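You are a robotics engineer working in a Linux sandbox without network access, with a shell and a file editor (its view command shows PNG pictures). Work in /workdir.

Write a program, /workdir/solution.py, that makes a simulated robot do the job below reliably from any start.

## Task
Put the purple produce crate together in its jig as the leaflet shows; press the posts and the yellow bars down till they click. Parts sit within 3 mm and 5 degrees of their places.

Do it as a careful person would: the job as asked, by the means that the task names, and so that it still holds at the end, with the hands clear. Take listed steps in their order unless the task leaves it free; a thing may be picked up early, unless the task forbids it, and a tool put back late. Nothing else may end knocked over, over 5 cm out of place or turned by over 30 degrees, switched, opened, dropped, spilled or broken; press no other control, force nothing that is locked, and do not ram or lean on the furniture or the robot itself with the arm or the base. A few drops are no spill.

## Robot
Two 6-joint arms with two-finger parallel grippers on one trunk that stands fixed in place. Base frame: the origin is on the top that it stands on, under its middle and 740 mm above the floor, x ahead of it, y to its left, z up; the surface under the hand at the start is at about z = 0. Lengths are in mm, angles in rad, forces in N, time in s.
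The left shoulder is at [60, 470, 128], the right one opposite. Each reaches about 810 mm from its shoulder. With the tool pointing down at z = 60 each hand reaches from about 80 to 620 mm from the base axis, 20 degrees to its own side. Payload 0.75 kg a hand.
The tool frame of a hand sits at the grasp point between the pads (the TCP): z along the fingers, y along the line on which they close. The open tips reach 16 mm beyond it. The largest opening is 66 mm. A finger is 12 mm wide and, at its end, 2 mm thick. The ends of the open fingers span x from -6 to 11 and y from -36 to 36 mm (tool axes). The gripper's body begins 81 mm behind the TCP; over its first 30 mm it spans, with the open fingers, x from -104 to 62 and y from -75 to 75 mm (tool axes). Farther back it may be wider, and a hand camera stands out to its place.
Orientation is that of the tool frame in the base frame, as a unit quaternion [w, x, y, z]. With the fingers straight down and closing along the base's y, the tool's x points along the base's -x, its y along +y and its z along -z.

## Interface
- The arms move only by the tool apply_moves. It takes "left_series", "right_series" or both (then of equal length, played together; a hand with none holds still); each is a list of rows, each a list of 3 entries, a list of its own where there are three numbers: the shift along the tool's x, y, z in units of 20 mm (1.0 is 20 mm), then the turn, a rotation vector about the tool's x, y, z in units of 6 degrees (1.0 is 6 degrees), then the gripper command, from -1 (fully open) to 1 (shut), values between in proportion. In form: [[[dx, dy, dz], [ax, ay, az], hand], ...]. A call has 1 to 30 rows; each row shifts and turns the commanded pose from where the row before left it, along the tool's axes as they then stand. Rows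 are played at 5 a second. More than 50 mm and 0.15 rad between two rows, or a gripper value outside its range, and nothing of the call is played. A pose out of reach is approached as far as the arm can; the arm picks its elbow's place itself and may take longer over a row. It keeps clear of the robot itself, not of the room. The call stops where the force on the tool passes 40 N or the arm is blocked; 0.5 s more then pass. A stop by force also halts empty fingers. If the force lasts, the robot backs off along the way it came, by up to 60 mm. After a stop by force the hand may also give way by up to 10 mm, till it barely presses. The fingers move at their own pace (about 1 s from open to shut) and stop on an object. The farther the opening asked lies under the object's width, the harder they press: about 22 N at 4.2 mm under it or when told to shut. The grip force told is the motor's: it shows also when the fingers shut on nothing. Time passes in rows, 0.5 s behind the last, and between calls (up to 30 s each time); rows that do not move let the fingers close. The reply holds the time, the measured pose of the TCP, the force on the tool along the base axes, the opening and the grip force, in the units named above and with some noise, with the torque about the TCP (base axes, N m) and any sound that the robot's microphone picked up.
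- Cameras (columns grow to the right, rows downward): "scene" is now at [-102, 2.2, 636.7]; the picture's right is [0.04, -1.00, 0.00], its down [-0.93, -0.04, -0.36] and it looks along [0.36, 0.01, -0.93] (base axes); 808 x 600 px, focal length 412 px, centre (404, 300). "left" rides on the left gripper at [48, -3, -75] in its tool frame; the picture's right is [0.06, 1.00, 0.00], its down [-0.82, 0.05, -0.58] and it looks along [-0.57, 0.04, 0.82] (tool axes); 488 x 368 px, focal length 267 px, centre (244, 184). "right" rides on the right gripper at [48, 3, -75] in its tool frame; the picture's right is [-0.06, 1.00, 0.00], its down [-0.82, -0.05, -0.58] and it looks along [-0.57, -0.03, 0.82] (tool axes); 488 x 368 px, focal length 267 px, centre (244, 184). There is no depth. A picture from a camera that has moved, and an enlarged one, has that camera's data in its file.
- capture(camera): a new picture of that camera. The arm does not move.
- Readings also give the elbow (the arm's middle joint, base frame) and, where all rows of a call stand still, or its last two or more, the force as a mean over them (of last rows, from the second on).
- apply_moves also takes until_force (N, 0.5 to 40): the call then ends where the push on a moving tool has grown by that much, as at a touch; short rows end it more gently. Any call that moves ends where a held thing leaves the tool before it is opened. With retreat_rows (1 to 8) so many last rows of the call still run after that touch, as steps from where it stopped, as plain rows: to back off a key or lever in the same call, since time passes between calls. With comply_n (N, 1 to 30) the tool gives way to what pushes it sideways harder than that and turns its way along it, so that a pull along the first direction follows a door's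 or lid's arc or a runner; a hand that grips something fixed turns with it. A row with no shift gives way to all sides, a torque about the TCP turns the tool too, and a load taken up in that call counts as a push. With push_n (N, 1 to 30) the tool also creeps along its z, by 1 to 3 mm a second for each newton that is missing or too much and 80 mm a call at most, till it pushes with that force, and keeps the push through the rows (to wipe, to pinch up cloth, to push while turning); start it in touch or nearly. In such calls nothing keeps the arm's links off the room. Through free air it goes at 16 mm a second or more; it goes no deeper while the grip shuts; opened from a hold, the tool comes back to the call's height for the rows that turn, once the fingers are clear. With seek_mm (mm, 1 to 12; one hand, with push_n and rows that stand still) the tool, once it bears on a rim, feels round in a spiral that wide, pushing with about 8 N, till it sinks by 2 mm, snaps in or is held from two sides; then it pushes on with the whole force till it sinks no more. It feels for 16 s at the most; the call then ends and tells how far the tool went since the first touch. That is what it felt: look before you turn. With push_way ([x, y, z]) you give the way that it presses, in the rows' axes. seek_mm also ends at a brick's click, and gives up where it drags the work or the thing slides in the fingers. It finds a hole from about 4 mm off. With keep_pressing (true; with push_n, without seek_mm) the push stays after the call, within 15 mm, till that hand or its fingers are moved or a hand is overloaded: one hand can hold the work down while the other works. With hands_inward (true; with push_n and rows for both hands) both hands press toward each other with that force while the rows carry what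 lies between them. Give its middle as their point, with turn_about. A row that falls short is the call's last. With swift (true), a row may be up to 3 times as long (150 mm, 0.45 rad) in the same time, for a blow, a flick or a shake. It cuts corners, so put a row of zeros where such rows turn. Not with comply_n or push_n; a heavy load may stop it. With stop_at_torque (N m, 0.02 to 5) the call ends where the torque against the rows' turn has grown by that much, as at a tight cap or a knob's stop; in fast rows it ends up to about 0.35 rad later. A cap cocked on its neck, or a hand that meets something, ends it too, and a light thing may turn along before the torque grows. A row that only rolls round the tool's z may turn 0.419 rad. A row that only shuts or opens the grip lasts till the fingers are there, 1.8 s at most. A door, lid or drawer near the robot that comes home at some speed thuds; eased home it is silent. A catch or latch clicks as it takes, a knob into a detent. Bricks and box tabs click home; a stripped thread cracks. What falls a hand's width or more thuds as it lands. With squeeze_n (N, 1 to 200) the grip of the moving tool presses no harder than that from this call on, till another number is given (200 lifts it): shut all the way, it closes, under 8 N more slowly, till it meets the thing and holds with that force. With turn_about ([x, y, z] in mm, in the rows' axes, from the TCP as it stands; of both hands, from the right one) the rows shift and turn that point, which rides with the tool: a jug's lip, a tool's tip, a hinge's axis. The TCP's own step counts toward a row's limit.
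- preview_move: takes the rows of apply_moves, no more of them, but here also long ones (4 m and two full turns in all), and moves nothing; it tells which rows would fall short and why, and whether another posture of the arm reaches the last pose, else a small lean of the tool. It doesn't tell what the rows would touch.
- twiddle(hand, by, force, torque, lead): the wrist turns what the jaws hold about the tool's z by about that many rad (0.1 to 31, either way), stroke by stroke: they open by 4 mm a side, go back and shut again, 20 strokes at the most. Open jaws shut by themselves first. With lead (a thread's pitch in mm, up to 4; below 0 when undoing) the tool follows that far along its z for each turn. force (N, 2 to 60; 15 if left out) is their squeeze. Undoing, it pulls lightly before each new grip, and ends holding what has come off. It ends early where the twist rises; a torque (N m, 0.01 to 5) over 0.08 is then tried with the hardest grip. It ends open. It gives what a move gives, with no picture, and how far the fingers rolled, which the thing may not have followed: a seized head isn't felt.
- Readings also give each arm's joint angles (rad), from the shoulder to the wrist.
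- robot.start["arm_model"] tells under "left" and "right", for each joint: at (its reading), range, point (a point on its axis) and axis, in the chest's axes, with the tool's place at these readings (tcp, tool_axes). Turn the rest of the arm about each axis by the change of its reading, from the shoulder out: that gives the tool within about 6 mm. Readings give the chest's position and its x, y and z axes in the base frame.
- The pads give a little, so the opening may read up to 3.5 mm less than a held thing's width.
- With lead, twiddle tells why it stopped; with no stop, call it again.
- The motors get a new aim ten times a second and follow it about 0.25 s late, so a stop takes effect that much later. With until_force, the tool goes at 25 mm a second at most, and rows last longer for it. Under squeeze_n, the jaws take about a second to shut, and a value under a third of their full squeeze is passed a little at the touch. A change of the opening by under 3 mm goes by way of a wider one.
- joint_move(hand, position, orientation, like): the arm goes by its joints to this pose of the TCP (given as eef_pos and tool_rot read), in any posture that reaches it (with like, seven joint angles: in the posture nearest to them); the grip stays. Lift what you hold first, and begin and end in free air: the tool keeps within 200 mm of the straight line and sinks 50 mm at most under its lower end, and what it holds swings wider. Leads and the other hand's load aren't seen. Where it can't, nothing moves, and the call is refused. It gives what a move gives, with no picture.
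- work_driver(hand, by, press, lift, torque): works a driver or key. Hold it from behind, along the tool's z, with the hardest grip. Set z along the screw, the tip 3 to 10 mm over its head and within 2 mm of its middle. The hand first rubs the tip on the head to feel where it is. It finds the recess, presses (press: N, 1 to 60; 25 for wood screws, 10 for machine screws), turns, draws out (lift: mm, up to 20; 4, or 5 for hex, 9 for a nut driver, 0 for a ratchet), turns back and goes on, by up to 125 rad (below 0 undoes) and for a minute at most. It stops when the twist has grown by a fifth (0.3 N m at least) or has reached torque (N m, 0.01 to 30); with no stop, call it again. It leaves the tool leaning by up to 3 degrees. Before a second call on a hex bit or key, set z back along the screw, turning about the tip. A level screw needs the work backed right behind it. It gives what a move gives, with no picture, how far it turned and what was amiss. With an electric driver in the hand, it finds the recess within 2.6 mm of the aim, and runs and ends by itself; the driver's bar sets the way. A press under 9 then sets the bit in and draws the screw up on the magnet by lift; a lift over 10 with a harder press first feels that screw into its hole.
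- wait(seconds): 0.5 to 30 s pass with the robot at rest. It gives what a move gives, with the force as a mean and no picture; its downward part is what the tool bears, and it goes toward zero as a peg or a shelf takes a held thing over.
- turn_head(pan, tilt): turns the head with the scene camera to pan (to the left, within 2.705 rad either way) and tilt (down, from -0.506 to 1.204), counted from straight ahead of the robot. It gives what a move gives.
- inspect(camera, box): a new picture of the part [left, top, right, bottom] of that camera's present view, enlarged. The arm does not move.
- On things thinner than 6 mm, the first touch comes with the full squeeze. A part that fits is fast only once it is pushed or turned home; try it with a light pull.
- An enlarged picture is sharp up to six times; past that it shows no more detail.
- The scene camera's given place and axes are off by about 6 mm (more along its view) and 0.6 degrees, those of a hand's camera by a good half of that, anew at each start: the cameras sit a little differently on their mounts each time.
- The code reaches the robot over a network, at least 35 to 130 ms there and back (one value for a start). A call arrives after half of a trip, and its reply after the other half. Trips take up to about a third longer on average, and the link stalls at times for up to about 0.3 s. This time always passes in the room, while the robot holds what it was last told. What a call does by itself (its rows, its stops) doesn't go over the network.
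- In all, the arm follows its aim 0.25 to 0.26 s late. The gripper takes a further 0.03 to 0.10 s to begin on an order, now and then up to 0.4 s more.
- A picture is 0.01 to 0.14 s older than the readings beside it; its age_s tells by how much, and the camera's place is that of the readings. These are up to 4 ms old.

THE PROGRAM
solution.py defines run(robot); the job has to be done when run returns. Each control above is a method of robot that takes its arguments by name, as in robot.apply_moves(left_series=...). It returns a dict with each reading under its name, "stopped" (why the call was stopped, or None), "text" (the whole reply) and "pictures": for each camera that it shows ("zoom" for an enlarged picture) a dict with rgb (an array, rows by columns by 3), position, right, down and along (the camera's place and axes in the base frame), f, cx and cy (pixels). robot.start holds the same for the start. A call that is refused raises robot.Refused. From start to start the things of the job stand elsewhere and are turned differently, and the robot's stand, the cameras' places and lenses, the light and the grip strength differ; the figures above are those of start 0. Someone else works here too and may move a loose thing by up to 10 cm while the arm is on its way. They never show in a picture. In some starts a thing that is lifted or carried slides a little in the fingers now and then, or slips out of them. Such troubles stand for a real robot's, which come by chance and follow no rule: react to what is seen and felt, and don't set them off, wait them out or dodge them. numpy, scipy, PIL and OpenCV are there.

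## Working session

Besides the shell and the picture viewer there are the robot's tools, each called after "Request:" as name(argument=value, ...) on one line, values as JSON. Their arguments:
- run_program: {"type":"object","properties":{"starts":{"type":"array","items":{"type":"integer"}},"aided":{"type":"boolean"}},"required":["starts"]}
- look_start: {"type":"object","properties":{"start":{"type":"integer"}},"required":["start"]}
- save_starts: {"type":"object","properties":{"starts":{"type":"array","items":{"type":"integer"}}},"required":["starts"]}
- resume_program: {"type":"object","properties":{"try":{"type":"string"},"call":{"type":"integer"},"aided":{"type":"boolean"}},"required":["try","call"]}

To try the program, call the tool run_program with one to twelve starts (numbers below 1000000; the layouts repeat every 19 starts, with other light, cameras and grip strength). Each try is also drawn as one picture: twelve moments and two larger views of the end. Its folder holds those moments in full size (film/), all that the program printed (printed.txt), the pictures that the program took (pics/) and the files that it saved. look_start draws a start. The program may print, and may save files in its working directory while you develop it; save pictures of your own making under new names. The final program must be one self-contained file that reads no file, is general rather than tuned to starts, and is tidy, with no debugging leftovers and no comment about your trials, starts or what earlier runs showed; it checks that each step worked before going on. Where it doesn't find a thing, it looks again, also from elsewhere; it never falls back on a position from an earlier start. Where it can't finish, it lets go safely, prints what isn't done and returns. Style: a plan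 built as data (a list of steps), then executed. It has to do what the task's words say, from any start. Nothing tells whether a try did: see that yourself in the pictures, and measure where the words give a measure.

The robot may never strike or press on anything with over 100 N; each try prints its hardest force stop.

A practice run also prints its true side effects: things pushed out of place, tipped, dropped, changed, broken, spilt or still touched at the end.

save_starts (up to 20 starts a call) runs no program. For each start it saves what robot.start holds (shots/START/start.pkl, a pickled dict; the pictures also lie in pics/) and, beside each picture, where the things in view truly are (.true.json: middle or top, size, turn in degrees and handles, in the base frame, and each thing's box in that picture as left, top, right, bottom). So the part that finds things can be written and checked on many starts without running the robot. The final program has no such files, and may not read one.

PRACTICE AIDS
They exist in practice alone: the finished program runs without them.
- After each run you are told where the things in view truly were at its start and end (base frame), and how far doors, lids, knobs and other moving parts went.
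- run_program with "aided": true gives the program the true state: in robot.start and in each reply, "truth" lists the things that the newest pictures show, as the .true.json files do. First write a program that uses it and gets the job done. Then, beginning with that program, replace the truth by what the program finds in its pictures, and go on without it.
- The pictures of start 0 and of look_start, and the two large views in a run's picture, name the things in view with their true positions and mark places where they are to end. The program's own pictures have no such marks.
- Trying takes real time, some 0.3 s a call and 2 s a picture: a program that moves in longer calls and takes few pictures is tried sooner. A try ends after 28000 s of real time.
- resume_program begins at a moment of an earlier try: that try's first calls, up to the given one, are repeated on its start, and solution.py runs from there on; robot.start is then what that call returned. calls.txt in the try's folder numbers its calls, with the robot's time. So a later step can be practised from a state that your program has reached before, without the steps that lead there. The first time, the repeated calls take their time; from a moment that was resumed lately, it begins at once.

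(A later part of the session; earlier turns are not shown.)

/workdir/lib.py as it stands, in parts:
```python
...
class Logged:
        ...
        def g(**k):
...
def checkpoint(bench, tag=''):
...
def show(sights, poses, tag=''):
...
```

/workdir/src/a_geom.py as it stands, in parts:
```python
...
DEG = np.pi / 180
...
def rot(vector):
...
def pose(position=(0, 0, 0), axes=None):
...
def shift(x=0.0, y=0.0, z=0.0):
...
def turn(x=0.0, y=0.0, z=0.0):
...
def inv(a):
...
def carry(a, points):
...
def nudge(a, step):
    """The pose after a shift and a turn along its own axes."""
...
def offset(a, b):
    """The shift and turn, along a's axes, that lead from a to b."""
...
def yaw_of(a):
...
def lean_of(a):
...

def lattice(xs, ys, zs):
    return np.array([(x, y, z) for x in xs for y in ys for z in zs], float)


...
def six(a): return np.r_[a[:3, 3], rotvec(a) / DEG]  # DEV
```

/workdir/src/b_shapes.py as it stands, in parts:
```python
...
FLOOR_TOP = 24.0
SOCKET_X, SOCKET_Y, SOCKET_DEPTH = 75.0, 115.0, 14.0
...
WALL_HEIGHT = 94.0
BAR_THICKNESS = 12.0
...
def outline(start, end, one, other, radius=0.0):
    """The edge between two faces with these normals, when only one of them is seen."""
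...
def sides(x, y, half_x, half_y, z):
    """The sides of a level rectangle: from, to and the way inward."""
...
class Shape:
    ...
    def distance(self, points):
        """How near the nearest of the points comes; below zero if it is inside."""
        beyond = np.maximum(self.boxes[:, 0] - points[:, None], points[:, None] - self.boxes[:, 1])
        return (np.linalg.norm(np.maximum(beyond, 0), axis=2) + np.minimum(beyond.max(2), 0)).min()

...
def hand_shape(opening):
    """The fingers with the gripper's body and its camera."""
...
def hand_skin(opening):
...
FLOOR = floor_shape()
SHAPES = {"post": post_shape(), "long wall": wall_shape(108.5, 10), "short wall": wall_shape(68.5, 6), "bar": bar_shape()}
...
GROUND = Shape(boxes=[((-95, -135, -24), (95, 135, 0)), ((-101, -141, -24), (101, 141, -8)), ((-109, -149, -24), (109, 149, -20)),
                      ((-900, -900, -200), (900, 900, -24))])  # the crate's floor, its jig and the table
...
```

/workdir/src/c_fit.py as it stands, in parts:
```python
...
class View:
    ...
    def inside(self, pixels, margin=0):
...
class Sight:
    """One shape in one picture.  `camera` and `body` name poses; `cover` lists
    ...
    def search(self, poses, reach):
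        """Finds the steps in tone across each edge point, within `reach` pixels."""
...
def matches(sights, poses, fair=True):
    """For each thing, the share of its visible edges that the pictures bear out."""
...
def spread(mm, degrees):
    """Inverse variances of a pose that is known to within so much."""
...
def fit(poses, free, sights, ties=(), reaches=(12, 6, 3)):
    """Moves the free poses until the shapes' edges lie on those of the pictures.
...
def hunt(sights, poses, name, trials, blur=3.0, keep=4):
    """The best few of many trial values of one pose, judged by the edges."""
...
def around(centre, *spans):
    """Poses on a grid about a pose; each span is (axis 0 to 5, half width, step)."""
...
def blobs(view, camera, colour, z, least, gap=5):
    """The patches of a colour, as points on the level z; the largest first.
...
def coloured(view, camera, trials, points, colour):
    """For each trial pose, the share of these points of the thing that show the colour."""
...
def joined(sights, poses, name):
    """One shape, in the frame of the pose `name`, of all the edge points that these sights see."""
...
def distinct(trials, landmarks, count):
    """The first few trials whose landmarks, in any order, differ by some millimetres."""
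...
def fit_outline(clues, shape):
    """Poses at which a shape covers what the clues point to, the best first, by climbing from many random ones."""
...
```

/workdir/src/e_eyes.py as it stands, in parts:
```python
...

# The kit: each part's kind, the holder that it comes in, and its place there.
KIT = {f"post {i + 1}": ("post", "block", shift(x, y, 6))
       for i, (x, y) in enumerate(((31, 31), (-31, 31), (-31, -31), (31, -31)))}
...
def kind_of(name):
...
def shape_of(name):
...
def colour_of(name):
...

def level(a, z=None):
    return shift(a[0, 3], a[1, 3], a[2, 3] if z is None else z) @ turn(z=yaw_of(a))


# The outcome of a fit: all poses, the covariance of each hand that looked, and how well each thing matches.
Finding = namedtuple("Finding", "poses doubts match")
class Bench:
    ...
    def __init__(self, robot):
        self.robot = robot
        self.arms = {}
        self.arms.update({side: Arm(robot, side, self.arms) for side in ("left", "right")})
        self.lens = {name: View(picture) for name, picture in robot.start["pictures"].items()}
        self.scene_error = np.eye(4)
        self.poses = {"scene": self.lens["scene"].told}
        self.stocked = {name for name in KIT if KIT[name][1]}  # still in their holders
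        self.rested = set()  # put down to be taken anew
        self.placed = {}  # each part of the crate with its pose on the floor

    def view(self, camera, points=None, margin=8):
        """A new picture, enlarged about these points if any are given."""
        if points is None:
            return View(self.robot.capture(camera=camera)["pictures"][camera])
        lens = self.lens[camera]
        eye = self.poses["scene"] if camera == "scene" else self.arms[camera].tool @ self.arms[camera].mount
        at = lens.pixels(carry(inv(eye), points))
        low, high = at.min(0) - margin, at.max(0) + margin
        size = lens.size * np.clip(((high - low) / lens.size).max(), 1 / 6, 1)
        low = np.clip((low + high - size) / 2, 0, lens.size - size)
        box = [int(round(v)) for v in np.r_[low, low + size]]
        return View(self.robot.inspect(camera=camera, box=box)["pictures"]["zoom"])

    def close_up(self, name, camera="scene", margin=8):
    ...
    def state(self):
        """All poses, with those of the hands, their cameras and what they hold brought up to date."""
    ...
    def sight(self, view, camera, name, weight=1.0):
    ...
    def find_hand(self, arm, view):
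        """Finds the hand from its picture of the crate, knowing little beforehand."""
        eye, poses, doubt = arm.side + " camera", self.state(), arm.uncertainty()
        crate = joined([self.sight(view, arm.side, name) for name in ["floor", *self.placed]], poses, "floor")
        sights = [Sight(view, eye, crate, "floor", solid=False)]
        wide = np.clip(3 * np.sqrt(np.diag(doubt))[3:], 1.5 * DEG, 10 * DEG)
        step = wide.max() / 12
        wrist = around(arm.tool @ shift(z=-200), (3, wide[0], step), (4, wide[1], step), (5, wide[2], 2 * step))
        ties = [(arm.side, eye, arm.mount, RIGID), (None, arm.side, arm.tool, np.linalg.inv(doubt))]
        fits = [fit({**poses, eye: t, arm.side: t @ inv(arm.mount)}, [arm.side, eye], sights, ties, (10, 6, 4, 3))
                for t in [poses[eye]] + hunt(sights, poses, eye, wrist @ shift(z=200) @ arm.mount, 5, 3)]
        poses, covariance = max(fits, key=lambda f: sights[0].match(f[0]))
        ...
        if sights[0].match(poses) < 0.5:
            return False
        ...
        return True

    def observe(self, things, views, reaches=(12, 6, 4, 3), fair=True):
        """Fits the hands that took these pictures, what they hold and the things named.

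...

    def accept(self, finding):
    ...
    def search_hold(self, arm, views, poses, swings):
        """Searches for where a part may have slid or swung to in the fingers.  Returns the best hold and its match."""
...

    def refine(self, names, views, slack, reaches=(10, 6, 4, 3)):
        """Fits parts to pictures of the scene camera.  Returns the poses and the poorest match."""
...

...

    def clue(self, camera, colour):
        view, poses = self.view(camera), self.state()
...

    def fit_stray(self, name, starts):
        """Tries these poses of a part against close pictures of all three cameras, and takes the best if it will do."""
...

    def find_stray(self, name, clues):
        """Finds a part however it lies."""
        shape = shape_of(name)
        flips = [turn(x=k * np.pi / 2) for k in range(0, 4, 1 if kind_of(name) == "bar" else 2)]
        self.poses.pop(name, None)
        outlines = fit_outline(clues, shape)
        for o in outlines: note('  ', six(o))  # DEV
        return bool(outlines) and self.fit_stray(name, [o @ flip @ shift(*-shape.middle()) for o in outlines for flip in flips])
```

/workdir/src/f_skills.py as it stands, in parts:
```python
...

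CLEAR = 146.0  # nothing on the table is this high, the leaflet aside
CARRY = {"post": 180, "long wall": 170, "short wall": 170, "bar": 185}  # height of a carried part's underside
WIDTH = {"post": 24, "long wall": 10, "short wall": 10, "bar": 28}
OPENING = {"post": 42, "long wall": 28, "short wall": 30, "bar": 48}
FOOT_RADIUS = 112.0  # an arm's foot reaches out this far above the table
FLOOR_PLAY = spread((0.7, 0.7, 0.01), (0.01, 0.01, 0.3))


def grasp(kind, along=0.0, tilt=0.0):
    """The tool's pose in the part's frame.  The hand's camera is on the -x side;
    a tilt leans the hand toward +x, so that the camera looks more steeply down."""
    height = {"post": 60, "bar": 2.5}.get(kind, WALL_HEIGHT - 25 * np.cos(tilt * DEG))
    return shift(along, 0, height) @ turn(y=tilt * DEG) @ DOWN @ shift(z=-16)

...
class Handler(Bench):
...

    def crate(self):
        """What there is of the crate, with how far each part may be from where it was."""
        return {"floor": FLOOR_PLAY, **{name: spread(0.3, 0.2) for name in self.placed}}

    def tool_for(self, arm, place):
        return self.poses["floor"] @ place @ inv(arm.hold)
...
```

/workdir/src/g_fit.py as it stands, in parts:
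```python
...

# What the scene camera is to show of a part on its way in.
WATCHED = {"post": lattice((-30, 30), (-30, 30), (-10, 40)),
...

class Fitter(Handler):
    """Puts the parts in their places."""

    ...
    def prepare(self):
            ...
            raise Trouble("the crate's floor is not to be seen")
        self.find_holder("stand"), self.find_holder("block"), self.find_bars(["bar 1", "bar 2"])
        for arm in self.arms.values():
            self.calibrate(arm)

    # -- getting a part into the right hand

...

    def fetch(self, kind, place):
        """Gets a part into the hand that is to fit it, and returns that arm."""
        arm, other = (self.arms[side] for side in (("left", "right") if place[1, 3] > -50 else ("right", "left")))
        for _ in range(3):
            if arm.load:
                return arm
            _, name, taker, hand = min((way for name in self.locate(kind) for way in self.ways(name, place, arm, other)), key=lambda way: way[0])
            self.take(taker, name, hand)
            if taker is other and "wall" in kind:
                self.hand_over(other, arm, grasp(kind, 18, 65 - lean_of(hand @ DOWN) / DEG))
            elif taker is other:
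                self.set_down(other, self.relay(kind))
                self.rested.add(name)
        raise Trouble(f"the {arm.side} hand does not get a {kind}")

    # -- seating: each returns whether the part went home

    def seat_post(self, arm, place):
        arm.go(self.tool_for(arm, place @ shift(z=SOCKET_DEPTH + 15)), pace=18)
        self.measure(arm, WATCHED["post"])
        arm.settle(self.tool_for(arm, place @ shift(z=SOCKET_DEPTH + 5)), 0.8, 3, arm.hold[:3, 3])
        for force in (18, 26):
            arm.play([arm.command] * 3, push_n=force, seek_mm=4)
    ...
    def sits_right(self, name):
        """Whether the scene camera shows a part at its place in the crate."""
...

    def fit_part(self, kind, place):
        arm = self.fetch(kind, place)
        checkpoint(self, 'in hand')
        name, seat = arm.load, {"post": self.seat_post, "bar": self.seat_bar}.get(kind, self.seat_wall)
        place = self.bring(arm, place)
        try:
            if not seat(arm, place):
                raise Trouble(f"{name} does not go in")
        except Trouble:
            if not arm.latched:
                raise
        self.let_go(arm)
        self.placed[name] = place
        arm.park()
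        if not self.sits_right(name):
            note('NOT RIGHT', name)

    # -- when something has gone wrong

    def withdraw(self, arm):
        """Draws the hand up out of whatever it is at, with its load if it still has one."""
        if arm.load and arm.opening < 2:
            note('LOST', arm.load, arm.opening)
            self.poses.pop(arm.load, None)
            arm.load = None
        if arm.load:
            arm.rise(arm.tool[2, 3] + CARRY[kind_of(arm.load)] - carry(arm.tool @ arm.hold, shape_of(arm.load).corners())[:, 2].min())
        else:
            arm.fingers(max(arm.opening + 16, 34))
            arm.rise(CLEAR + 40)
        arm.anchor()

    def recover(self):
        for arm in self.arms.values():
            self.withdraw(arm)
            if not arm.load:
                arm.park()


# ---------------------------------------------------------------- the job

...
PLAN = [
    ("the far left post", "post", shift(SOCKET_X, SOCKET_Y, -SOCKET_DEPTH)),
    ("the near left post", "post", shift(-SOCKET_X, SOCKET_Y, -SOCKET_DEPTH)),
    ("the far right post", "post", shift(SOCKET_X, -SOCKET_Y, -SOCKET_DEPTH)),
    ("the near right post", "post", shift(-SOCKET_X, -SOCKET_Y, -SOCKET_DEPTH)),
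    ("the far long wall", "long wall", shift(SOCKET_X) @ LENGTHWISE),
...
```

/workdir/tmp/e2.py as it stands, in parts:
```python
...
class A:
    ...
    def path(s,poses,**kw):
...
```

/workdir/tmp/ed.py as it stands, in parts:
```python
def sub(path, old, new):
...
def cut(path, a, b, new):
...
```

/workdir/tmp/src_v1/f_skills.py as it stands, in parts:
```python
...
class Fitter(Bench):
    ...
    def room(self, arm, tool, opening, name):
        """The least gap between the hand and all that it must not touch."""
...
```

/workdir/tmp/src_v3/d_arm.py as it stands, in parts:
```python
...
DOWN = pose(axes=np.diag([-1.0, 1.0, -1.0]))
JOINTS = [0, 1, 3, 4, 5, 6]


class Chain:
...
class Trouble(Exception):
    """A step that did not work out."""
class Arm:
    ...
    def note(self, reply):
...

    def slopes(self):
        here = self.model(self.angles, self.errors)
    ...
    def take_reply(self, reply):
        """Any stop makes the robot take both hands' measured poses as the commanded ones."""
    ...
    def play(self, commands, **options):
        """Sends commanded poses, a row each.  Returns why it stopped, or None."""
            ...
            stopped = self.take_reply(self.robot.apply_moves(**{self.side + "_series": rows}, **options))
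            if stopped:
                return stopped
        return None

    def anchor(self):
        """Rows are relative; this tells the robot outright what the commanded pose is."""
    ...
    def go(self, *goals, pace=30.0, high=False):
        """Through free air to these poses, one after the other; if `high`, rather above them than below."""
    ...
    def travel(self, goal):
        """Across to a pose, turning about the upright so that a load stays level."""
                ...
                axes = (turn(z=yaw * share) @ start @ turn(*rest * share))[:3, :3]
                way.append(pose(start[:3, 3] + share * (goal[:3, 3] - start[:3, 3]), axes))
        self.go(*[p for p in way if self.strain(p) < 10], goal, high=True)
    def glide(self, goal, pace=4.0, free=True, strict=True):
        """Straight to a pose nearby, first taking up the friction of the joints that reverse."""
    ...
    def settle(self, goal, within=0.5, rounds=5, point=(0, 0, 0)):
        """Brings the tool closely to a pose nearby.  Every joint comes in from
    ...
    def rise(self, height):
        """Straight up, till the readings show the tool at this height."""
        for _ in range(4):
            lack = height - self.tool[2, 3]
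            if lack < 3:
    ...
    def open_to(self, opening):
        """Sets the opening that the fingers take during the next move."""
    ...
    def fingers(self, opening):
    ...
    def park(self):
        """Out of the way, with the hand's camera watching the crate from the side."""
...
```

```bash
cd /workdir; awk -F'[][ ]' '$2>=163 && $2<=200' runs/016_start51/log.txt | grep -vE ' go |glide|anchor' | cut -c1-200 | head -40; grep -h inspect runs/01[5-8]*/log.txt | awk '{print}' | python3 -c "
import sys,re,numpy as np
R={}
for l in sys.stdin:
    m=re.search(r\"inspect (.*) \d \{'.*?': ([\d.]+), 'floor': ([\d.]+)\} \[(.*)\]\",l)
    R.setdefault(m.group(1),[]).append([float(m.group(2)),float(m.group(3))]+[abs(float(x)) for x in m.group(4).split()])
for k,v in R.items():
    v=np.array(v); print(k,len(v),np.sort(v[:,0])[:4],np.sort(v[:,1])[:3],np.sort(v[:,2:],0)[-2:].round(1).tolist())
"
```

```text
[163 269s] aim_at post 1 {'post 1': 0.84} tool [ 0.33  0.06 -0.15 -0.08 -0.02  0.02] part [ 0.05 -0.01 -0.   -0.12  0.1   0.05]
[164 272s]    settle [0.26 1.14 0.19] [ 0.04 -0.01 -0.1 ] [ 1  1  1  1 -1  1] [ 0.52 -0.6  -1.69  2.25 -1.39 -1.03] [1.4 0.2 1.7]
[165 273s] gripped post 1 23.3 miss [ 0.71  1.35  0.69  0.04 -0.01 -0.1 ]
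[165 273s] way_out [ 0.  0.  0.  0. -0. -0.]
[168 278s] hold post 1 [0.75, 0.76, 0.62, 0.62, 0.55, 0.64] [-0.04 -0.71 -0.36 -0.61  0.1   0.49]
[168 278s] == checkpoint in hand
[170 284s]    said heard: snap
[172 284s] measure post 1 [0.43, 0.67, 0.79] 0.88 at [-1.6   0.96 -0.81  0.08  2.17  0.99] 
[173 288s]    settle [-0.04 -1.31  1.47] [ 0.22 -0.03 -0.4 ] [ 1  1  1  1 -1  1] [ 2.4  -4.59 -5.04  1.25 -0.01  6.7 ] [-0.5  0.9  1. ]
[174 290s]    settle [ 0.67 -0.51  0.56] [ 0.24 -0.03 -0.06] [ 1  1  1  1 -1  1] [-0.07 -6.85 -1.98  1.92 -3.27  2.07] [0.3 0.3 1.5]
[175 292s]    settle [-0.11 -0.9   0.69] [-0.   -0.14 -0.28] [ 1  1  1  1 -1  1] [-0.17 -2.84 -8.29  3.87  1.66  5.6 ] [0.2 0.9 2. ]
[176 310s] seated [ 2.1   1.   11.    0.89 -0.99 -4.16] snap     
[182 319s] inspect post 1 {'post 1': 0.21, 'floor': 0.35} [ 0.72  1.67 -0.04 -0.9   0.29 -1.43]
[182 319s] NOT RIGHT post 1
[182 319s] == checkpoint done 3
[182 319s] #### STEP 4 the far long wall
[184 319s] find_holder stand [0.84, 0.4, 0.84, 0.41, 0.84, 0.4, 0.84, 0.4] [236.94 278.28  -0.06   0.     0.01  -4.88]
[184 319s] best_grasp left long wall 1 2.82 [-15.   0.  70.   0.  -8.   0.]
[184 319s] best_grasp right long wall 1 inf [42.  0. 70.  0. 45.  0.]
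[184 319s] best_grasp left long wall 2 2.89 [-15.   0.  70.   0.  -8.   0.]
[184 319s] best_grasp right long wall 2 inf [42.  0. 70.  0. 45.  0.]
[188 335s] aim_at long wall 1 {'short wall 1': 0.82, 'short wall 2': 0.76, 'long wall 1': 0.92, 'long wall 2': 0.7} tool [ 0.43 -0.11  0.97 -0.02  0.12 -0.03] part [ 0.04  0.05  0.01 -0.09 -0.01  0.02
[191 338s] aim_at long wall 1 {'short wall 1': 0.19, 'short wall 2': 0.9, 'long wall 1': 0.85, 'long wall 2': 0.68} tool [ 0.35 -0.3  -0.66  0.04  0.09 -0.02] part [ 0.03  0.01 -0.02 -0.02  0.01 -0.  
[192 341s]    settle [-0.17  0.05  0.28] [ 0.02 -0.15  0.09] [ 1  1  1 -1 -1  1] [ 4.75  0.04 -2.97 -0.79  0.67  2.05] [ 0.  -0.8  2.5]
[193 342s] gripped long wall 1 9.2 miss [ 0.58  0.54  0.93 -0.2   0.08  0.11]
[193 342s] way_out [ 0.  0.  0. -0. -0.  0.]
[196 346s] hold long wall 1 [0.98, 0.99, 0.98, 0.98, 0.97, 0.87] [ 0.16  0.   -0.09 -0.05 -0.61 -0.13]
[196 346s] == checkpoint in hand
[200 352s] measure long wall 1 [0.9, 0.39] 0.38 at [-0.83  2.58 26.63 -0.59  0.49  0.29] 
[200 352s] TROUBLE the far long wall long wall 1 is not seen in the hand
post 83 [0.21 0.72 0.72 0.74] [0.35 0.72 0.75] [[0.5, 0.3, 1.0, 0.2, 0.4, 1.1], [0.7, 1.7, 1.0, 0.9, 0.5, 1.4]]
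long wall 29 [0.76 0.77 0.8  0.81] [0.75 0.77 0.78] [[0.7, 1.2, 1.0, 0.4, 0.1, 0.3], [0.8, 1.3, 1.0, 0.6, 0.2, 0.3]]
short wall 24 [0.65 0.66 0.73 0.75] [0.61 0.62 0.64] [[0.4, 0.7, 0.3, 0.4, 0.4, 0.3], [0.5, 0.7, 0.4, 0.4, 0.5, 0.3]]
bar 19 [0.85 0.86 0.87 0.87] [0.75 0.75 0.76] [[0.7, 0.5, 0.5, 1.9, 0.1, 0.3], [1.1, 0.8, 1.2, 1.9, 0.3, 0.4]]
```

```bash
cd /workdir; cat > src/f_grasps.py <<'E'


# ---------------------------------------------------------------- grasps

# A way to hold a part: the tool's pose in the part's frame, the width between the pads, the
# opening on the way there, a cost, and by how much the fingertips are to bear on the part.
Grasp = namedtuple("Grasp", "hand width opening cost press", defaults=[0.0, 0.0])

WIDTH = {"post": 24, "long wall": 10, "short wall": 10, "bar": 28}
FOOT_RADIUS = 112.0  # an arm's foot reaches out this far above the table
PASSING, RESTING = 6.0, 6.0  # the cost of handing a part over, and of putting it down for a new grasp


@cache
def grasps(kind):
    """The grasps from above, by which a part can be fitted.  A tilt leans the
    hand away from its camera's side, so that the camera looks more steeply down."""
    if kind == "post":
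        ways = [(0, height, tilt, (height - 60) / 7) for height in (60, 74, 86) for tilt in (0, 15, -15)]
    else:
        far = 45 if kind == "short wall" else 60
        ways = [(along, 2.5 + abs(tilt) / 15 if kind == "bar" else WALL_HEIGHT - 25 * np.cos(tilt * DEG), tilt, (along / 25) ** 2)
                for along in range(-far, far + 1, 15) for tilt in (0, 8, -8, 16, -16, 26, -26, 36, 45)]
    return [Grasp(shift(along, 0, height) @ turn(y=tilt * DEG) @ DOWN @ shift(z=-16), WIDTH[kind], WIDTH[kind] + 19, cost + (tilt / 30) ** 2)
            for along, height, tilt, cost in ways]


@cache
def pinches(kind):
    """Grasps from all sides, for a part that has fallen or is badly held."""
    shape, found = SHAPES[kind], []
    half, skin = shape.boxes[0, 1, 0], shape.skin(3)

    def add(point, across, along, width, cost, press=0.0):
        hand = pose(point, np.column_stack([np.cross(across, along), across, along])) @ shift(z=-16)
        lever = np.linalg.norm(np.cross(point - shape.middle(), across))
        if hand_shape(width + 1.5).distance(carry(inv(hand), skin)) > -0.3:
            found.append(Grasp(hand, width, width + 14, cost + (lever / 45) ** 2, press))

    if kind == "post":
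        spots = [((0, 0, z), Y, 24) for z in range(18, 100, 14)]
    elif kind == "bar":
        spots = [((x, 0, 6), Y, 28) for x in range(-75, 76, 25)]
        spots += [((x, 0, width / 2), s * Z, width) for x, width in ((0, 20), (30, 20), (-30, 20), (58, 12), (-58, 12)) for s in (1, -1)]
    else:
        places = np.linspace(22 - half, half - 22, int(half / 30) * 2 + 1)
        spots = [((x, 0, z), Y, width) for x in places for z, width in ((85, 10), (10, 4))]
        spots += [((s * (half - 10), 0, z), Y, 4) for s in (1, -1) for z in (35, 58)]
        for x in places:  # a wall that lies flat offers only the sides of its rail
            for s in (1, -1):
                add(np.array((x, 2, 85)), s * Z, -Y, 18, 3, 2.5)
    for point, across, width in spots:
        for angle in range(0, 360, 15):
            along = rot(across * angle * DEG) @ X
            for depth in (8, 3):
                add(point + depth * along, across, along, width, (depth < 8) + 2 * (width < 10))
    return found


def likenesses(kind):
    """The turns that leave a part looking the same."""
    return [turn(z=k * np.pi / 2) for k in range(0, 4, 1 if kind == "post" else 2)]


def tilt_of(grasp):
    """How far the hand leans from above the part; a half turn if the pads are not on its sides."""
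    return lean_of(grasp.hand @ DOWN) if abs(grasp.hand[2, 1]) < 0.2 else np.pi


def firm(kind, grasp):
    """Whether a part that is held so can be steered and pressed into its place."""
    x, y, z = carry(grasp.hand, (0, 0, 16))
    low, high, far, tilt = {"post": (35, 97, 14, 22), "bar": (-1, 9, 66, 50), "long wall": (45, 88, 85, 50), "short wall": (45, 88, 52, 50)}[kind]
    return grasp.width > WIDTH[kind] - 4 and low < z < high and np.hypot(x, y) < far and tilt_of(grasp) < tilt * DEG


def partners(kind, held, options):
    """Those grasps that a second hand can take while one holds the part, the cheapest first,
    each with the turn of the part for which it is meant."""
    holder = hand_shape(held.opening)
    for grasp in sorted(options, key=lambda option: option.cost):
        for like in likenesses(kind):
            beside = inv(held.hand) @ like @ grasp.hand
            if 35 * DEG < lean_of(beside) < 150 * DEG:
                gap = min(holder.distance(carry(beside @ shift(z=-back), hand_skin(grasp.opening))) for back in (0, 40))
                if gap > 12:
                    yield grasp._replace(cost=grasp.cost + (max(28 - gap, 0) / 10) ** 2), like


def standoff(kind, grasp, way):
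    """How far the hand must draw back this way (part's frame) for its fingertips to be clear of the part."""
    return np.clip(((SHAPES[kind].corners() - carry(grasp.hand, (0, 0, 16))) @ way).max(), 30, 65) + 22


class Planner(Bench):
    """Weighs grasps against each other, for reach and for room."""

    def gap(self, points, name):
        """The least gap between these points and all things but the one named."""
        x, y, z = points.T
        gaps = [np.min(np.hypot(x + 0.157 * z, y) - np.where(z < 25, 45, 28)),  # the camera's pole
                np.min((345 + 0.72 * z - x) * 0.81 + 1000 * (z > 275))]  # the leaflet
        for arm in self.arms.values():
            foot = arm.chain.points[0]
            gaps.append(np.min(np.maximum(np.hypot(x - foot[0], y - foot[1]) - np.where(z < 105, FOOT_RADIUS, 50), z - 168)))
        gaps += [shape_of(other).distance(carry(inv(self.poses[other]), points))
                 for other in [*KIT, "block", "stand"] if other in self.poses and other != name]
        return min(gaps)

    def crowding(self, name, tool, opening):
        """How bad it is for an open hand to be at this pose.  Only the fingertips may come close to the ground."""
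        skin = hand_skin(opening)
        points = carry(tool, skin)
        gap = self.gap(points, name)
        ground = GROUND.distance(carry(inv(self.poses["floor"]), points - np.clip((10 - skin[:, 2:]) / 8, 0, 12) * Z))
        return (max(12 - gap, 0) / 5) ** 2 + 3 * max(4 - gap, 0) + 4 * max(-ground, 0)

    def cost(self, arm, name, part, grasp):
        """How bad it is to hold a part so at this pose, and at carrying height over it."""
        tool = part @ grasp.hand
        if lean_of(tool @ DOWN) > 68 * DEG:
            return np.inf
        strain = max(arm.strain(tool), arm.strain(lifted(name, part) @ grasp.hand))
        return strain if strain == np.inf else strain + self.crowding(name, tool, grasp.opening)

    def best_turn(self, arm, name, part, grasp, watched=False):
        """The cheapest of a part's like poses, with its cost.  Where the scene camera
        is to watch, the hand's bulky side had better point away from it."""
        options = [part @ like for like in likenesses(kind_of(name))]
        costs = [self.cost(arm, name, p, grasp) + watched * 0.5 * (1 + (p @ grasp.hand)[0, 0]) for p in options]
        return options[int(np.argmin(costs))], min(costs)

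    def relay(self, kind):
        """Where both hands reach a part: a post on the floor, a bar across the long walls."""
        y = np.clip(-self.poses["floor"][1, 3], -50, 50)
        return shift(-SOCKET_X, y) if kind == "post" else shift(0, y, WALL_HEIGHT)

    def fitting(self, arm, name, grasp, place):
        """The cost of fitting a part that is held so.  Each arm keeps to its own side and the middle."""
        if arm.sign * place[1, 3] < -50 or not firm(kind_of(name), grasp):
            return np.inf
        return self.best_turn(arm, name, self.poses["floor"] @ place, grasp)[1]

    def resting(self, arm, name, grasp):
        """The cost of putting down a part that is held so, for a new grasp."""
        if "wall" in name or tilt_of(grasp) > 50 * DEG:
            return np.inf
        return RESTING + self.best_turn(arm, name, self.poses["floor"] @ self.relay(kind_of(name)), grasp)[1]

    def meeting(self, giver, name, held, hand, least):
        """The cost and the part's pose at which two hands best meet on it, both leaning inward."""
        up, across = -held[:3, 2] - hand[:3, 2], giver.sign * (hand[:3, 2] - held[:3, 2])
        up, across = up / np.linalg.norm(up), across / np.linalg.norm(across)
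        between = inv(pose((held + hand)[:3, 3] / 2, np.column_stack([np.cross(across, up), across, up])))
        points = np.vstack([shape_of(name).corners(), carry(held, hand_skin(30)), carry(hand, hand_skin(30))])
        turns = lattice((0, 20, -20), (0, 30, -30), (0, 30, -30, 60, -60))
        best = None
        for cost, (x, y, z) in sorted(zip(np.sum((turns / (25, 35, 55)) ** 2, 1), map(tuple, turns * DEG))):
            if cost >= least:
                break
            part = shift(215) @ turn(z=z) @ turn(x=x) @ turn(y=y) @ between
            part = shift(z=CARRY[kind_of(name)] - carry(part, points)[:, 2].min()) @ part
            for arm, tool in ((giver, held), (giver.other, hand), (giver.other, hand @ shift(z=-80))):
                cost += arm.strain(part @ tool) / (1 if arm is giver else 2) if cost < least else 0
            if cost < least and self.gap(carry(part, points), name) > 15:
                least, best = cost, part
        return (np.inf if best is None else least), best

    def passing(self, giver, name, held, place, least=60.0):
        """The best way to hand a part over: the cost, the other hand's grasp, the turn of the part
        for which that is meant, and the part's pose meanwhile."""
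        kind, taker, best = kind_of(name), giver.other, (np.inf, None, None, None)
        for options, extra in ((grasps, PASSING), (pinches, 4 * PASSING)):
            for grasp, like in partners(kind, held, [g for g in options(kind) if g.cost + extra < least] if extra < least else []):
                if grasp.cost + extra >= least + 3:
                    break
                onward = min(self.fitting(taker, name, grasp, place), self.resting(taker, name, grasp))
                if onward > 2 * PASSING and grasp.cost + extra + 2 * PASSING < least:
                    following = next(partners(kind, grasp, grasps(kind)), None)
                    onward = min(onward, 2 * PASSING + following[0].cost) if following else onward
                cost = grasp.cost + extra + onward
                if cost < least:
                    effort, part = self.meeting(giver, name, held.hand, like @ grasp.hand, least - cost)
                    if part is not None:
                        least, best = cost + effort, (cost + effort, grasp, like, part)
        return best

    def best_way(self, names, place):
        """The part, the arm and the grasp with which to begin on a place."""
        self.state()
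        least, best, takings = 150.0, None, []
        for name in names:
            upright = lean_of(self.poses[name]) < 12 * DEG
            for grasp in grasps(kind_of(name)) * upright + (pinches(kind_of(name)) if name not in self.stocked else []):
                takings += [(grasp.cost + 3 * (upright and not firm(kind_of(name), grasp)), name, arm, grasp) for arm in self.arms.values()]
        indirect = []
        for cost, name, arm, grasp in sorted(takings, key=lambda taking: taking[0]):
            if cost < least:
                cost += self.best_turn(arm, name, self.poses[name], grasp)[1]
            if cost < least:
                indirect.append((cost - grasp.cost / 2, name, arm, grasp))
                cost += min(self.fitting(arm, name, grasp, place), self.resting(arm, name, grasp))
            if cost < least:
                least, best = cost, (name, arm, grasp)
        for cost, name, arm, grasp in sorted(indirect, key=lambda taking: taking[0])[:60]:
            if cost + PASSING + 1 < least:
                cost += self.passing(arm, name, grasp, place, min(least - cost, 4 * PASSING))[0]
                if cost < least:
                    least, best = cost, (name, arm, grasp)
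        if best is None:
            raise Trouble(f"no hand can take {names[0]} where it is")
        note('best_way', best[0], best[1].side, least, six(best[2].hand @ shift(z=16) @ DOWN), best[2].width)
        return best
E
mv src/f_skills.py src/g_skills.py; mv src/g_fit.py src/h_fit.py
sed -i "s/A,B,C,D,E,F,G=.*/A,B,C,D,E,F,G,H=('\/workdir\/src\/'+n for n in ('a_geom.py','b_shapes.py','c_fit.py','d_arm.py','e_eyes.py','f_grasps.py','g_skills.py','h_fit.py'))/" tmp/ed.py
cat > src/g_skills.py <<'E'


# ---------------------------------------------------------------- handling

# What the cameras are to show of a part on its way down.
WATCHED = {"post": lattice((-30, 30), (-30, 30), (-10, 40)),
           "long wall": lattice((-128, 128), (-12, 12), (-40, WALL_HEIGHT)),
           "short wall": lattice((-88, 88), (-12, 12), (-40, WALL_HEIGHT)),
           "bar": lattice((-95, 95), (-16, 16), (-40, 20))}


class Handler(Planner):
    """Takes parts up, carries them, hands them over and puts them down."""

    # -- taking

    def aim_at(self, arm, name, reach):
        """Looks at a part with the hand's camera and puts the hand's pose right."""
        if name in self.stocked:
            names = [n for n in self.stocked if KIT[n][1] == KIT[name][1]] if KIT[name][1] else [name]
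            things = {n: spread((0.7, 0.7, 0.3), (0.7, 0.7, 1)) for n in names}
        else:
            things = {name: spread(1, 1)}
        found = self.observe(things, {arm.side: self.view(arm.side)}, (reach, 8, 5, 3), fair=False)
        note('aim_at', name, found.match, 'tool', six(inv(arm.tool) @ found.poses[arm.side]), 'part', six(inv(self.poses[name]) @ found.poses[name]))
        if found.match[name] < 0.45:
            show(LAST, found.poses, 'bad')  # DEV
            raise Trouble(f"{name} is not where it was")
        self.accept(found)

    def clasp(self, arm, name, grasp, part):
        """Shuts the fingers on a part that is at this pose."""
        arm.fingers(0)
        note('clasp', name, arm.opening, 'miss', six(inv(part @ grasp.hand) @ arm.tool))
        if not max(grasp.width - 4.5, EMPTY) < arm.opening < grasp.width + 2:
            raise Trouble(f"the {arm.side} fingers missed {name}")
        arm.load, arm.hold, arm.heard = name, inv(arm.tool) @ part, ""
        arm.hold[1, 3] -= carry(arm.hold, carry(grasp.hand, (0, 0, 10)))[1]

    def grip(self, arm, name, grasp):
        """Comes down over a part, the fingers sliding along its sides, and shuts them on it."""
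        self.poses[name] = part = self.best_turn(arm, name, self.poses[name], grasp)[0]
        across = grasp.hand[:3, 1]
        up = -grasp.hand[:3, 2] if grasp.press else part[2, :3] - across * (part[2, :3] @ across)
        up /= np.linalg.norm(up)
        hover = standoff(kind_of(name), grasp, up)

        def over(height):
            return self.poses[name] @ pose(height * up) @ grasp.hand

        arm.open_to(grasp.opening)
        arm.travel(arm.clear(over(hover), CLEAR + 19))
        arm.go(over(hover), pace=15)
        self.aim_at(arm, name, 18)
        rest = 2 * grasp.press
        arm.glide(over(hover - 14))
        arm.glide(over(rest + 2), pace=6)
        self.aim_at(arm, name, 14)
        if np.linalg.norm(offset(over(rest), arm.tool)[:3]) > 1.8:
            arm.settle(over(rest), 1.2, 3)
        if grasp.press:
            arm.glide(over(-grasp.press), pace=2, free=False)
        self.clasp(arm, name, grasp, self.poses[name])
        self.stocked.discard(name)
        self.taken_from[name] = self.poses[name]

    def way_out(self, arm, part):
        """A pose for a low part from which it can rise without catching under the arm's foot."""
        name, foot = arm.load, arm.chain.points[0]
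        skin, middle = shape_of(name).skin(12), carry(part, shape_of(name).middle())

        def distance(trial):
            return np.linalg.norm(carry(trial, skin)[:, :2] - foot[:2], axis=1).min()

        if distance(part) > FOOT_RADIUS + 8:
            return part
        length = part[:3, 2 if kind_of(name) == "post" else 0]
        length = length * np.sign((middle - foot) @ length)
        away = pose(middle) @ turn(z=np.arctan2(length[1], length[0]))
        pitch = shift(-89) @ turn(y=-9 * DEG) @ shift(89) if kind_of(name) == "bar" else np.eye(4)
        trials = [(away @ shift(x, y) @ turn(z=yaw * DEG) @ pitch @ inv(away) @ part, x + 2 * abs(y) + 2 * abs(yaw))
                  for x, y, yaw in lattice(range(0, 85, 4), (0, -10, 10, -20, 20, -40, 40), (0, -10, 10))]
        trials = [(trial, cost + 10 * max(12 - self.gap(carry(trial, skin), name), 0))
                  for trial, cost in trials if FOOT_RADIUS + 8 < distance(trial) < FOOT_RADIUS + 16]
        return min(trials, key=lambda item: item[1])[0] if trials else part

    def take(self, arm, name, grasp):
        """Grips a part and lifts it clear."""
        slotted = name in self.stocked and KIT[name][1] is not None
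        self.grip(arm, name, grasp)
        part = shift(z=28 if slotted else 6) @ arm.tool @ arm.hold
        out = self.way_out(arm, part)
        note('way_out', six(inv(part) @ out))
        if slotted or out is not part:
            arm.glide(part @ inv(arm.hold))
        if out is not part:
            arm.glide(out @ inv(arm.hold))
        arm.go(shift(z=40) @ out @ inv(arm.hold), lifted(name, out) @ inv(arm.hold), pace=15, high=True)

    # -- carrying

    def measure(self, arm, points, margin=10, meeting=False):
        """Finds how the held part stands to the crate, or at a meeting to the other
        hand.  The other cameras look at these points of the part."""
        name, other = arm.load, arm.other
        points = carry(arm.tool @ arm.hold, points)
        points = np.vstack([points + margin * way for way in (X, -X, Y, -Y, Z, -Z)])
        views = {arm.side: self.view(arm.side), "scene": self.view("scene", points),
                 other.side: self.view(other.side, np.vstack([points, carry(self.poses["floor"], FLOOR.corners())]))}
        if not self.find_hand(other, views[other.side]) and not meeting:
            del views[other.side]
        found = self.observe(self.crate(), views)
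        if found.match["floor"] < 0.5 and self.find_hand(arm, views[arm.side]):
            found = self.observe(self.crate(), views)
        first, was = found.match[name], arm.hold  # DEV
        for swings in ((0,), (30, -30, 60, -60, 90, -90)):
            hold, match = self.search_hold(arm, views, found.poses, swings)
            if match > max(found.match[name] + 0.06, 0.5):
                note('SLID', name, found.match[name], match, six(inv(arm.hold) @ hold))
                arm.hold = hold
                found = self.observe(self.crate(), views)
            if found.match[name] > 0.55:
                break
        note('measure', name, [first, match, found.match[name], found.match['floor']], 'hold', six(inv(was) @ inv(found.poses[arm.side]) @ found.poses[name]), 'tool', six(inv(arm.tool) @ found.poses[arm.side]))
        if found.match[name] < 0.45 or (found.match["floor"] < 0.45 and not meeting):
            show(LAST, found.poses, 'bad')  # DEV
            raise Trouble(f"{name} is not seen in the hand")
        self.accept(found)

    def held(self, arm):
        """The grasp that a hand has on its load now."""
        width = round(arm.opening) + 1
        return Grasp(inv(arm.hold), width, width + 16)

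    def tool_for(self, arm, place):
        return self.poses["floor"] @ place @ inv(arm.hold)

    def miss(self, arm, place):
        return offset(self.poses["floor"] @ place, arm.tool @ arm.hold)

    def bring(self, arm, place):
        """Carries the held part over its place.  Returns that place, turned the handiest way."""
        floor, name = self.poses["floor"], arm.load
        part = self.best_turn(arm, name, floor @ place, self.held(arm), watched=True)[0]
        arm.travel(lifted(name, part) @ inv(arm.hold))
        self.measure(arm, shape_of(name).corners(), 45)
        return inv(floor) @ part

    def let_go(self, arm, wider=19):
        """Opens the fingers and draws the hand up and away."""
        self.poses[arm.load], arm.load = arm.tool @ arm.hold, None
        arm.fingers(arm.opening + wider)
        arm.glide(shift(z=30) @ arm.tool, pace=6, strict=False)
        arm.rise(CLEAR + 24)
        arm.park()

    def set_down(self, arm):
        """Stands a post, or lays a bar, where either hand can take it anew."""
        name = arm.load
        place = self.bring(arm, self.relay(kind_of(name)))
        arm.go(self.tool_for(arm, place @ shift(z=20)), pace=18)
        self.measure(arm, WATCHED[kind_of(name)])
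        arm.settle(self.tool_for(arm, place @ shift(z=7)), 1.5, 2, arm.hold[:3, 3])
        arm.glide(self.tool_for(arm, place @ shift(z=-1.5)), pace=2, free=False)
        note('set down', six(nudge(np.eye(4), self.miss(arm, place))))
        self.let_go(arm, 29)
        self.poses[name] = level(self.poses[name], FLOOR_TOP + place[2, 3])

    def hand_over(self, giver, place):
        """Passes a part from hand to hand above the crate, for a grasp that is good for this place."""
        name, taker = giver.load, giver.other
        corners = shape_of(name).corners()
        for _ in range(3):
            hold = giver.hold
            cost, grasp, like, part = self.passing(giver, name, self.held(giver), place)
            if grasp is None:
                raise Trouble(f"the {taker.side} hand has no way to take {name} over")
            note('passing', cost, six(like @ grasp.hand @ shift(z=16) @ DOWN), 'at', six(part))
            giver.travel(part @ inv(hold))
            self.measure(giver, corners, 35, meeting=True)
            if np.linalg.norm(offset(hold, giver.hold) * (1, 1, 1, 80, 80, 80)) < 10:
                break

        def before(distance):
            return giver.tool @ giver.hold @ like @ grasp.hand @ shift(z=-distance)

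        back = standoff(kind_of(name), grasp, -grasp.hand[:3, 2])
        taker.open_to(grasp.opening)
        taker.travel(shift(y=40 * taker.sign) @ before(back + 15))
        taker.go(before(back), pace=12)
        for distance in (back - 12, 0):
            self.measure(giver, corners, meeting=True)
            taker.glide(before(distance))
        self.clasp(taker, name, grasp, giver.tool @ giver.hold @ like)
        giver.load = None
        giver.fingers(giver.opening + 18)
        giver.glide(giver.tool @ shift(z=-60), pace=6)
        giver.park()

    def put_away(self, arm):
        """Sets a part that cannot be fitted down on the freest bit of the table."""
        tool, name = arm.tool, arm.load
        points = np.vstack([carry(arm.hold, shape_of(name).skin(12)), hand_skin(66)])
        spots = [arm.clear(pose((x, y * arm.sign, -200), tool[:3, :3]), 1) for x, y, _ in lattice(range(20, 340, 40), range(180, 520, 40), [0])]
        spots = [spot for spot in spots if max(arm.strain(spot), arm.strain(arm.clear(spot, CLEAR + 24))) < 20]
        if spots:
            spot = max(spots, key=lambda spot: self.gap(carry(spot, points), name))
            arm.travel(arm.clear(spot, CLEAR + 24))
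            arm.go(shift(z=20) @ spot, pace=15)
            arm.glide(spot, pace=2, free=False, strict=False)
            self.let_go(arm)
E
python3 - <<'E'
import sys; sys.path.insert(0,'tmp')
from ed import *
# shapes
sub(B,'''        """How near the nearest of the points comes; below zero if it is inside."""
        beyond =''','''        """How near the nearest of the points comes, up to 30; below zero if it is inside."""
        points = points[np.all((points > self.boxes[:, 0].min(0) - 30) & (points < self.boxes[:, 1].max(0) + 30), 1)]
        beyond =''')
sub(B,"np.minimum(beyond.max(2), 0)).min()","np.minimum(beyond.max(2), 0)).min(initial=30)")
s=open(E).read()
i,j=s.index("# The kit:"),s.index("def level(")
kit=s[i:j]; open(E,'w').write(s[:i]+s[j:])
open(B,'a').write("\n"+kit.rstrip()+'''


CLEAR = 146.0  # nothing on the table is this high, the leaflet aside
CARRY = {"post": 180, "long wall": 170, "short wall": 170, "bar": 185}  # height of a carried part's underside


def lifted(name, part):
    """A part's pose at carrying height, levelled if it is nearly upright."""
    if lean_of(part) < 12 * DEG:
        return level(part, CARRY[kind_of(name)])
    return shift(z=CARRY[kind_of(name)] - carry(part, shape_of(name).corners())[:, 2].min()) @ part
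''')
cut(E,"def level(","# The outcome of a fit","")
sub(A,"def lattice(",'''def level(a, z):
    return shift(a[0, 3], a[1, 3], z) @ turn(z=yaw_of(a))


def lattice(''')
# arm
sub(D,"JOINTS = [0, 1, 3, 4, 5, 6]\n","JOINTS = [0, 1, 3, 4, 5, 6]\nEMPTY = 0.5  # fingers that have shut to less than this hold nothing\n")
sub(D,"""            if stopped:
                return stopped
        return None
""","""            if self.load and self.opening < EMPTY:
                raise Trouble(f"{self.load} slipped out of the {self.side} hand")
            if stopped:
                return stopped
        return None
""")
sub(D,"""    def slopes(self):""","""    def lowest(self, tool):
        \"\"\"How low the hand or its load reaches with the tool at this pose.\"\"\"
        points = [hand_skin(40)] + ([carry(self.hold, shape_of(self.load).corners())] if self.load else [])
        return carry(tool, np.vstack(points))[:, 2].min()

    def clear(self, tool, height):
        \"\"\"The pose raised, if need be, till nothing reaches below this height.\"\"\"
        return shift(z=max(height - self.lowest(tool), 0)) @ tool

    def slopes(self):""")
sub(D,"""way.append(pose(start[:3, 3] + share * (goal[:3, 3] - start[:3, 3]), axes))""","""way.append(self.clear(pose(start[:3, 3] + share * (goal[:3, 3] - start[:3, 3]), axes), CLEAR + 14))""")
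sub(D,'''"""Straight up, till the readings show the tool at this height."""''','''"""Straight up, till the readings show the hand and its load above this height."""''')
sub(D,"lack = height - self.tool[2, 3]","lack = height - self.lowest(self.tool)")
# eyes
cut(E,"        self.stocked = {name","    def view(",'''        self.stocked = set(KIT)  # still in their holders or, the bars, as they were laid out
        self.taken_from = {}  # where each part last rested
        self.placed = {}  # each part of the crate with its pose on the floor
        self.before = None  # the latest picture of the table with all parts accounted for

''')
sub(E,"# The outcome of a fit","FLOOR_PLAY = spread((0.7, 0.7, 0.01), (0.01, 0.01, 0.3))\n\n# The outcome of a fit")
sub(E,"    def observe(",'''    def crate(self):
        """What there is of the crate, with how far each part may be from where it was."""
        return {"floor": FLOOR_PLAY, **{name: spread(0.3, 0.2) for name in self.placed}}

    def observe(''')
sub(E,'''        sights = [Sight(view, eye, crate, "floor", solid=False)]
''','''        if len(crate.edges) < 40:
            return False
        sights = [Sight(view, eye, crate, "floor", solid=False)]
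''')
cut(E,"    def refine(","    def clue(",'''    def refine(self, names, view, ties):
        """Fits parts to a picture of the scene camera.  Returns the poses and the matches."""
        sights = [self.sight(view, "scene", name) for name in names]
        poses = fit(self.state(), names, sights, [(None, name, self.poses[name], ties) for name in names], (10, 6, 4, 3))[0]
        return poses, matches(sights, poses)

    def find_holder(self, holder, names, whole):
        """Finds the block of posts or the stand of walls.  Returns how well each of its parts matches."""
        corners = np.vstack([carry(KIT[name][2], shape_of(name).corners()) for name in names])
        if holder in self.poses:
            view = self.view("scene", carry(self.poses[holder], corners), 14)
            poses, match = self.refine(names, view, spread((1, 1, 0.2), (1, 0.5, 1)))
            note('stock', match)
            if min(match.values()) > 0.6 and all(np.linalg.norm(offset(self.poses[n], poses[n])[:3]) < 3 for n in names):
                self.poses.update({name: poses[name] for name in names})
                return match
        colour, height, reach = ("wood", 15, 36) if holder == "block" else ("purple", 60, 48)
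        camera, known = self.poses["scene"], dict(self.poses)
        patches = blobs(whole, camera, colour, height, 700, 29)
        patches.sort(key=lambda p: abs(p[:, 1].mean() - known.get(holder, shift(y=-280 if holder == "block" else 280))[1, 3]))
        inner = {"post": lattice((-9, 9), (-9, 9), (35, 70, 105)), "long wall": lattice(np.linspace(-104, 104, 7), [0], (40, 70, 92)),
                 "short wall": lattice(np.linspace(-64, 64, 5), [0], (40, 70, 92))}
        points = np.vstack([carry(KIT[name][2], inner[kind_of(name)]) for name in names])
        middle = shift(*-np.mean([KIT[name][2][:2, 3] for name in names], 0)) if holder == "stand" else np.eye(4)
        for patch in patches[:3]:
            centre = shift(*(patch[:, :2].min(0) + patch[:, :2].max(0)) / 2)
            trials = around(centre, (0, reach, 3), (1, reach, 3), (5, np.pi, 3 * DEG)) @ middle
            shares = coloured(whole, camera, trials, points, colour_of(names[0]))
            if holder == "block":
                shares += 0.5 * coloured(whole, camera, trials, lattice((-46, 0, 46), (-46, 0, 46), [12]), "wood")
            else:
                beyond = [carry(KIT[name][2], (end * (shape_of(name).boxes[0, 1, 0] + 6), 0, 90)) for name in names for end in (1, -1)]
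                shares -= 0.3 * coloured(whole, camera, trials, beyond, "purple")
                shares += 0.1 * coloured(whole, camera, trials, lattice((-50, 0, 50), (-78, -44, 0, 44, 78), [30]), "wood")
            best = trials[np.argsort(-shares)[:1500]]
            view = self.view("scene", carry(best[0], corners), 14)
            starts = distinct(best, lambda t: np.vstack([(t @ KIT[name][2])[:3, 3] for name in names]), 4)
            results = [self.fit_holder(holder, names, start, lean, view)
                       for start in starts for lean in ((0,) if holder == "block" else (3.3 * DEG, -3.3 * DEG))]
            poses, match = max(results, key=lambda result: sum(result[1].values()))
            note('find_holder', holder, [np.mean(list(r[1].values())) for r in results], match, six(poses[holder]))
            self.poses = dict(known)
            if np.mean(list(match.values())) > 0.5:
                self.poses.update({name: poses[name] for name in [holder, *names]})
                return match
        return {names[0]: 0.0}

    def fit_holder(self, holder, names, start, lean, view):
        places = {name: KIT[name][2] @ shift(z=11) @ turn(x=lean) @ shift(z=-11) for name in names}
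        self.poses.update({name: start @ place for name, place in places.items()}, **{holder: start})
        poses = self.state()
        sights = [self.sight(view, "scene", name) for name in names]
        whole = Sight(view, "scene", joined(sights, poses, holder), holder, solid=False)
        start = hunt([whole], poses, holder, around(start, (0, 7 if holder == "block" else 14, 1), (1, 7, 1), (5, 6 * DEG, DEG)), 4, 1)[0]
        poses.update({name: start @ place for name, place in places.items()}, **{holder: start})
        ties = [(None, holder, start, spread((10, 10, 0.2), (0.05, 0.05, 10)))]
        poses = fit(poses, [holder, *names], sights, ties + [(holder, n, places[n], spread(0.2, 0.2)) for n in names], (8, 5))[0]
        slack = spread((1, 1, 0.2), (1, 1, 2)) if holder == "block" else spread((6, 1, 0.2), (1.5, 0.2, 0.5))
        poses = fit(poses, [holder, *names], sights, ties + [(holder, n, places[n], slack) for n in names], (6, 4, 3))[0]
        return poses, matches(sights, poses)

    def find_bars(self, names, whole):
        """Finds the bars that lie on the table, and returns how well each matches."""
        match = dict.fromkeys(names, 0.0)
        for name in names:
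            self.poses.pop(name, None)
        for patch in blobs(whole, self.poses["scene"], "yellow", BAR_THICKNESS, 2500):
            (x, y), (a, b), angle = cv2.minAreaRect(np.float32(patch[:, :2]))
            name = next((name for name in names if name not in self.poses), None)
            if name and 140 < max(a, b) < 205 and min(a, b) < 50:
                self.poses[name] = shift(x, y) @ turn(z=(angle + 90 * (b > a)) * DEG)
                view = self.close_up(name)
                self.poses[name] = hunt([self.sight(view, "scene", name)], self.state(), name,
                                        around(self.poses[name], (0, 20, 1), (1, 6, 1), (5, 3 * DEG, 0.5 * DEG)), 5, 1)[0]
                poses, found = self.refine([name], view, spread((5, 5, 0.05), (0.05, 0.05, 5)))
                note('find_bar', found[name], six(poses[name]))
                del self.poses[name]
                if found[name] > 0.5:
                    self.poses[name], match[name] = poses[name], found[name]
        return match

    def take_stock(self, holder):
        """Finds the parts that should be in a holder (None for the bars); one that is not there counts as lost."""
        names, whole = [name for name in KIT if name in self.stocked and KIT[name][1] == holder], self.view("scene")
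        if names:
            for name, match in (self.find_holder(holder, names, whole) if holder else self.find_bars(names, whole)).items():
                if match < 0.35:
                    note('NOT IN STOCK', name, match)
                    self.stocked.discard(name)
                    self.poses.pop(name, None)
        if all(name in self.poses for name in KIT):
            self.before = whole

''')
cut(E,"    def find_stray(",None,'''    def find_stray(self, name, clues):
        """Finds a part however it lies: where the clues point, or else back where it was taken from."""
        shape = shape_of(name)
        flips = [turn(x=k * np.pi / 2) @ shift(*-shape.middle()) for k in range(0, 4, 1 if kind_of(name) == "bar" else 2)]
        outlines = fit_outline(clues, shape)
        for o in outlines: note('  ', six(o))  # DEV
        while outlines:
            near = [np.linalg.norm(outline[:3, 3] - outlines[0][:3, 3]) < 60 for outline in outlines]
            if self.fit_stray(name, [outline @ flip for outline, close in zip(outlines, near) if close for flip in flips]):
                return True
            outlines = [outline for outline, close in zip(outlines, near) if not close]
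        return name in self.taken_from and self.fit_stray(name, [self.taken_from[name]])

    def find_loose(self, name):
        """Finds a part that has been put down, dropped or moved; if need be the hands go and look from above."""
        if name in self.poses:
            poses, match = self.refine([name], self.close_up(name), spread((3, 3, 0.1), (0.1, 0.1, 5)) if lean_of(self.poses[name]) < 2 * DEG else spread(1, 1))
            note('rested', name, match, six(inv(self.poses[name]) @ poses[name]))
            if match[name] > 0.55:
                self.poses[name] = poses[name]
                return True
            self.taken_from[name] = self.poses.pop(name)
        for arm in self.arms.values():
            arm.fingers(66)
        clues = {camera: self.clue(camera, colour_of(name)) for camera in self.lens}
        found = self.find_stray(name, clues.values())
        for x, y, yaw in ((200, 60, 90), (60, 260, 45), (260, 330, 90)):
            for arm in self.arms.values():
                if not found:
                    arm.travel(shift(x, y * arm.sign, 250) @ turn(z=-arm.sign * yaw * DEG) @ DOWN @ turn(y=15 * DEG))
                    found = self.find_stray(name, [*clues.values(), self.clue(arm.side, colour_of(name))])
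                    arm.park()
        return found

    def locate(self, kind):
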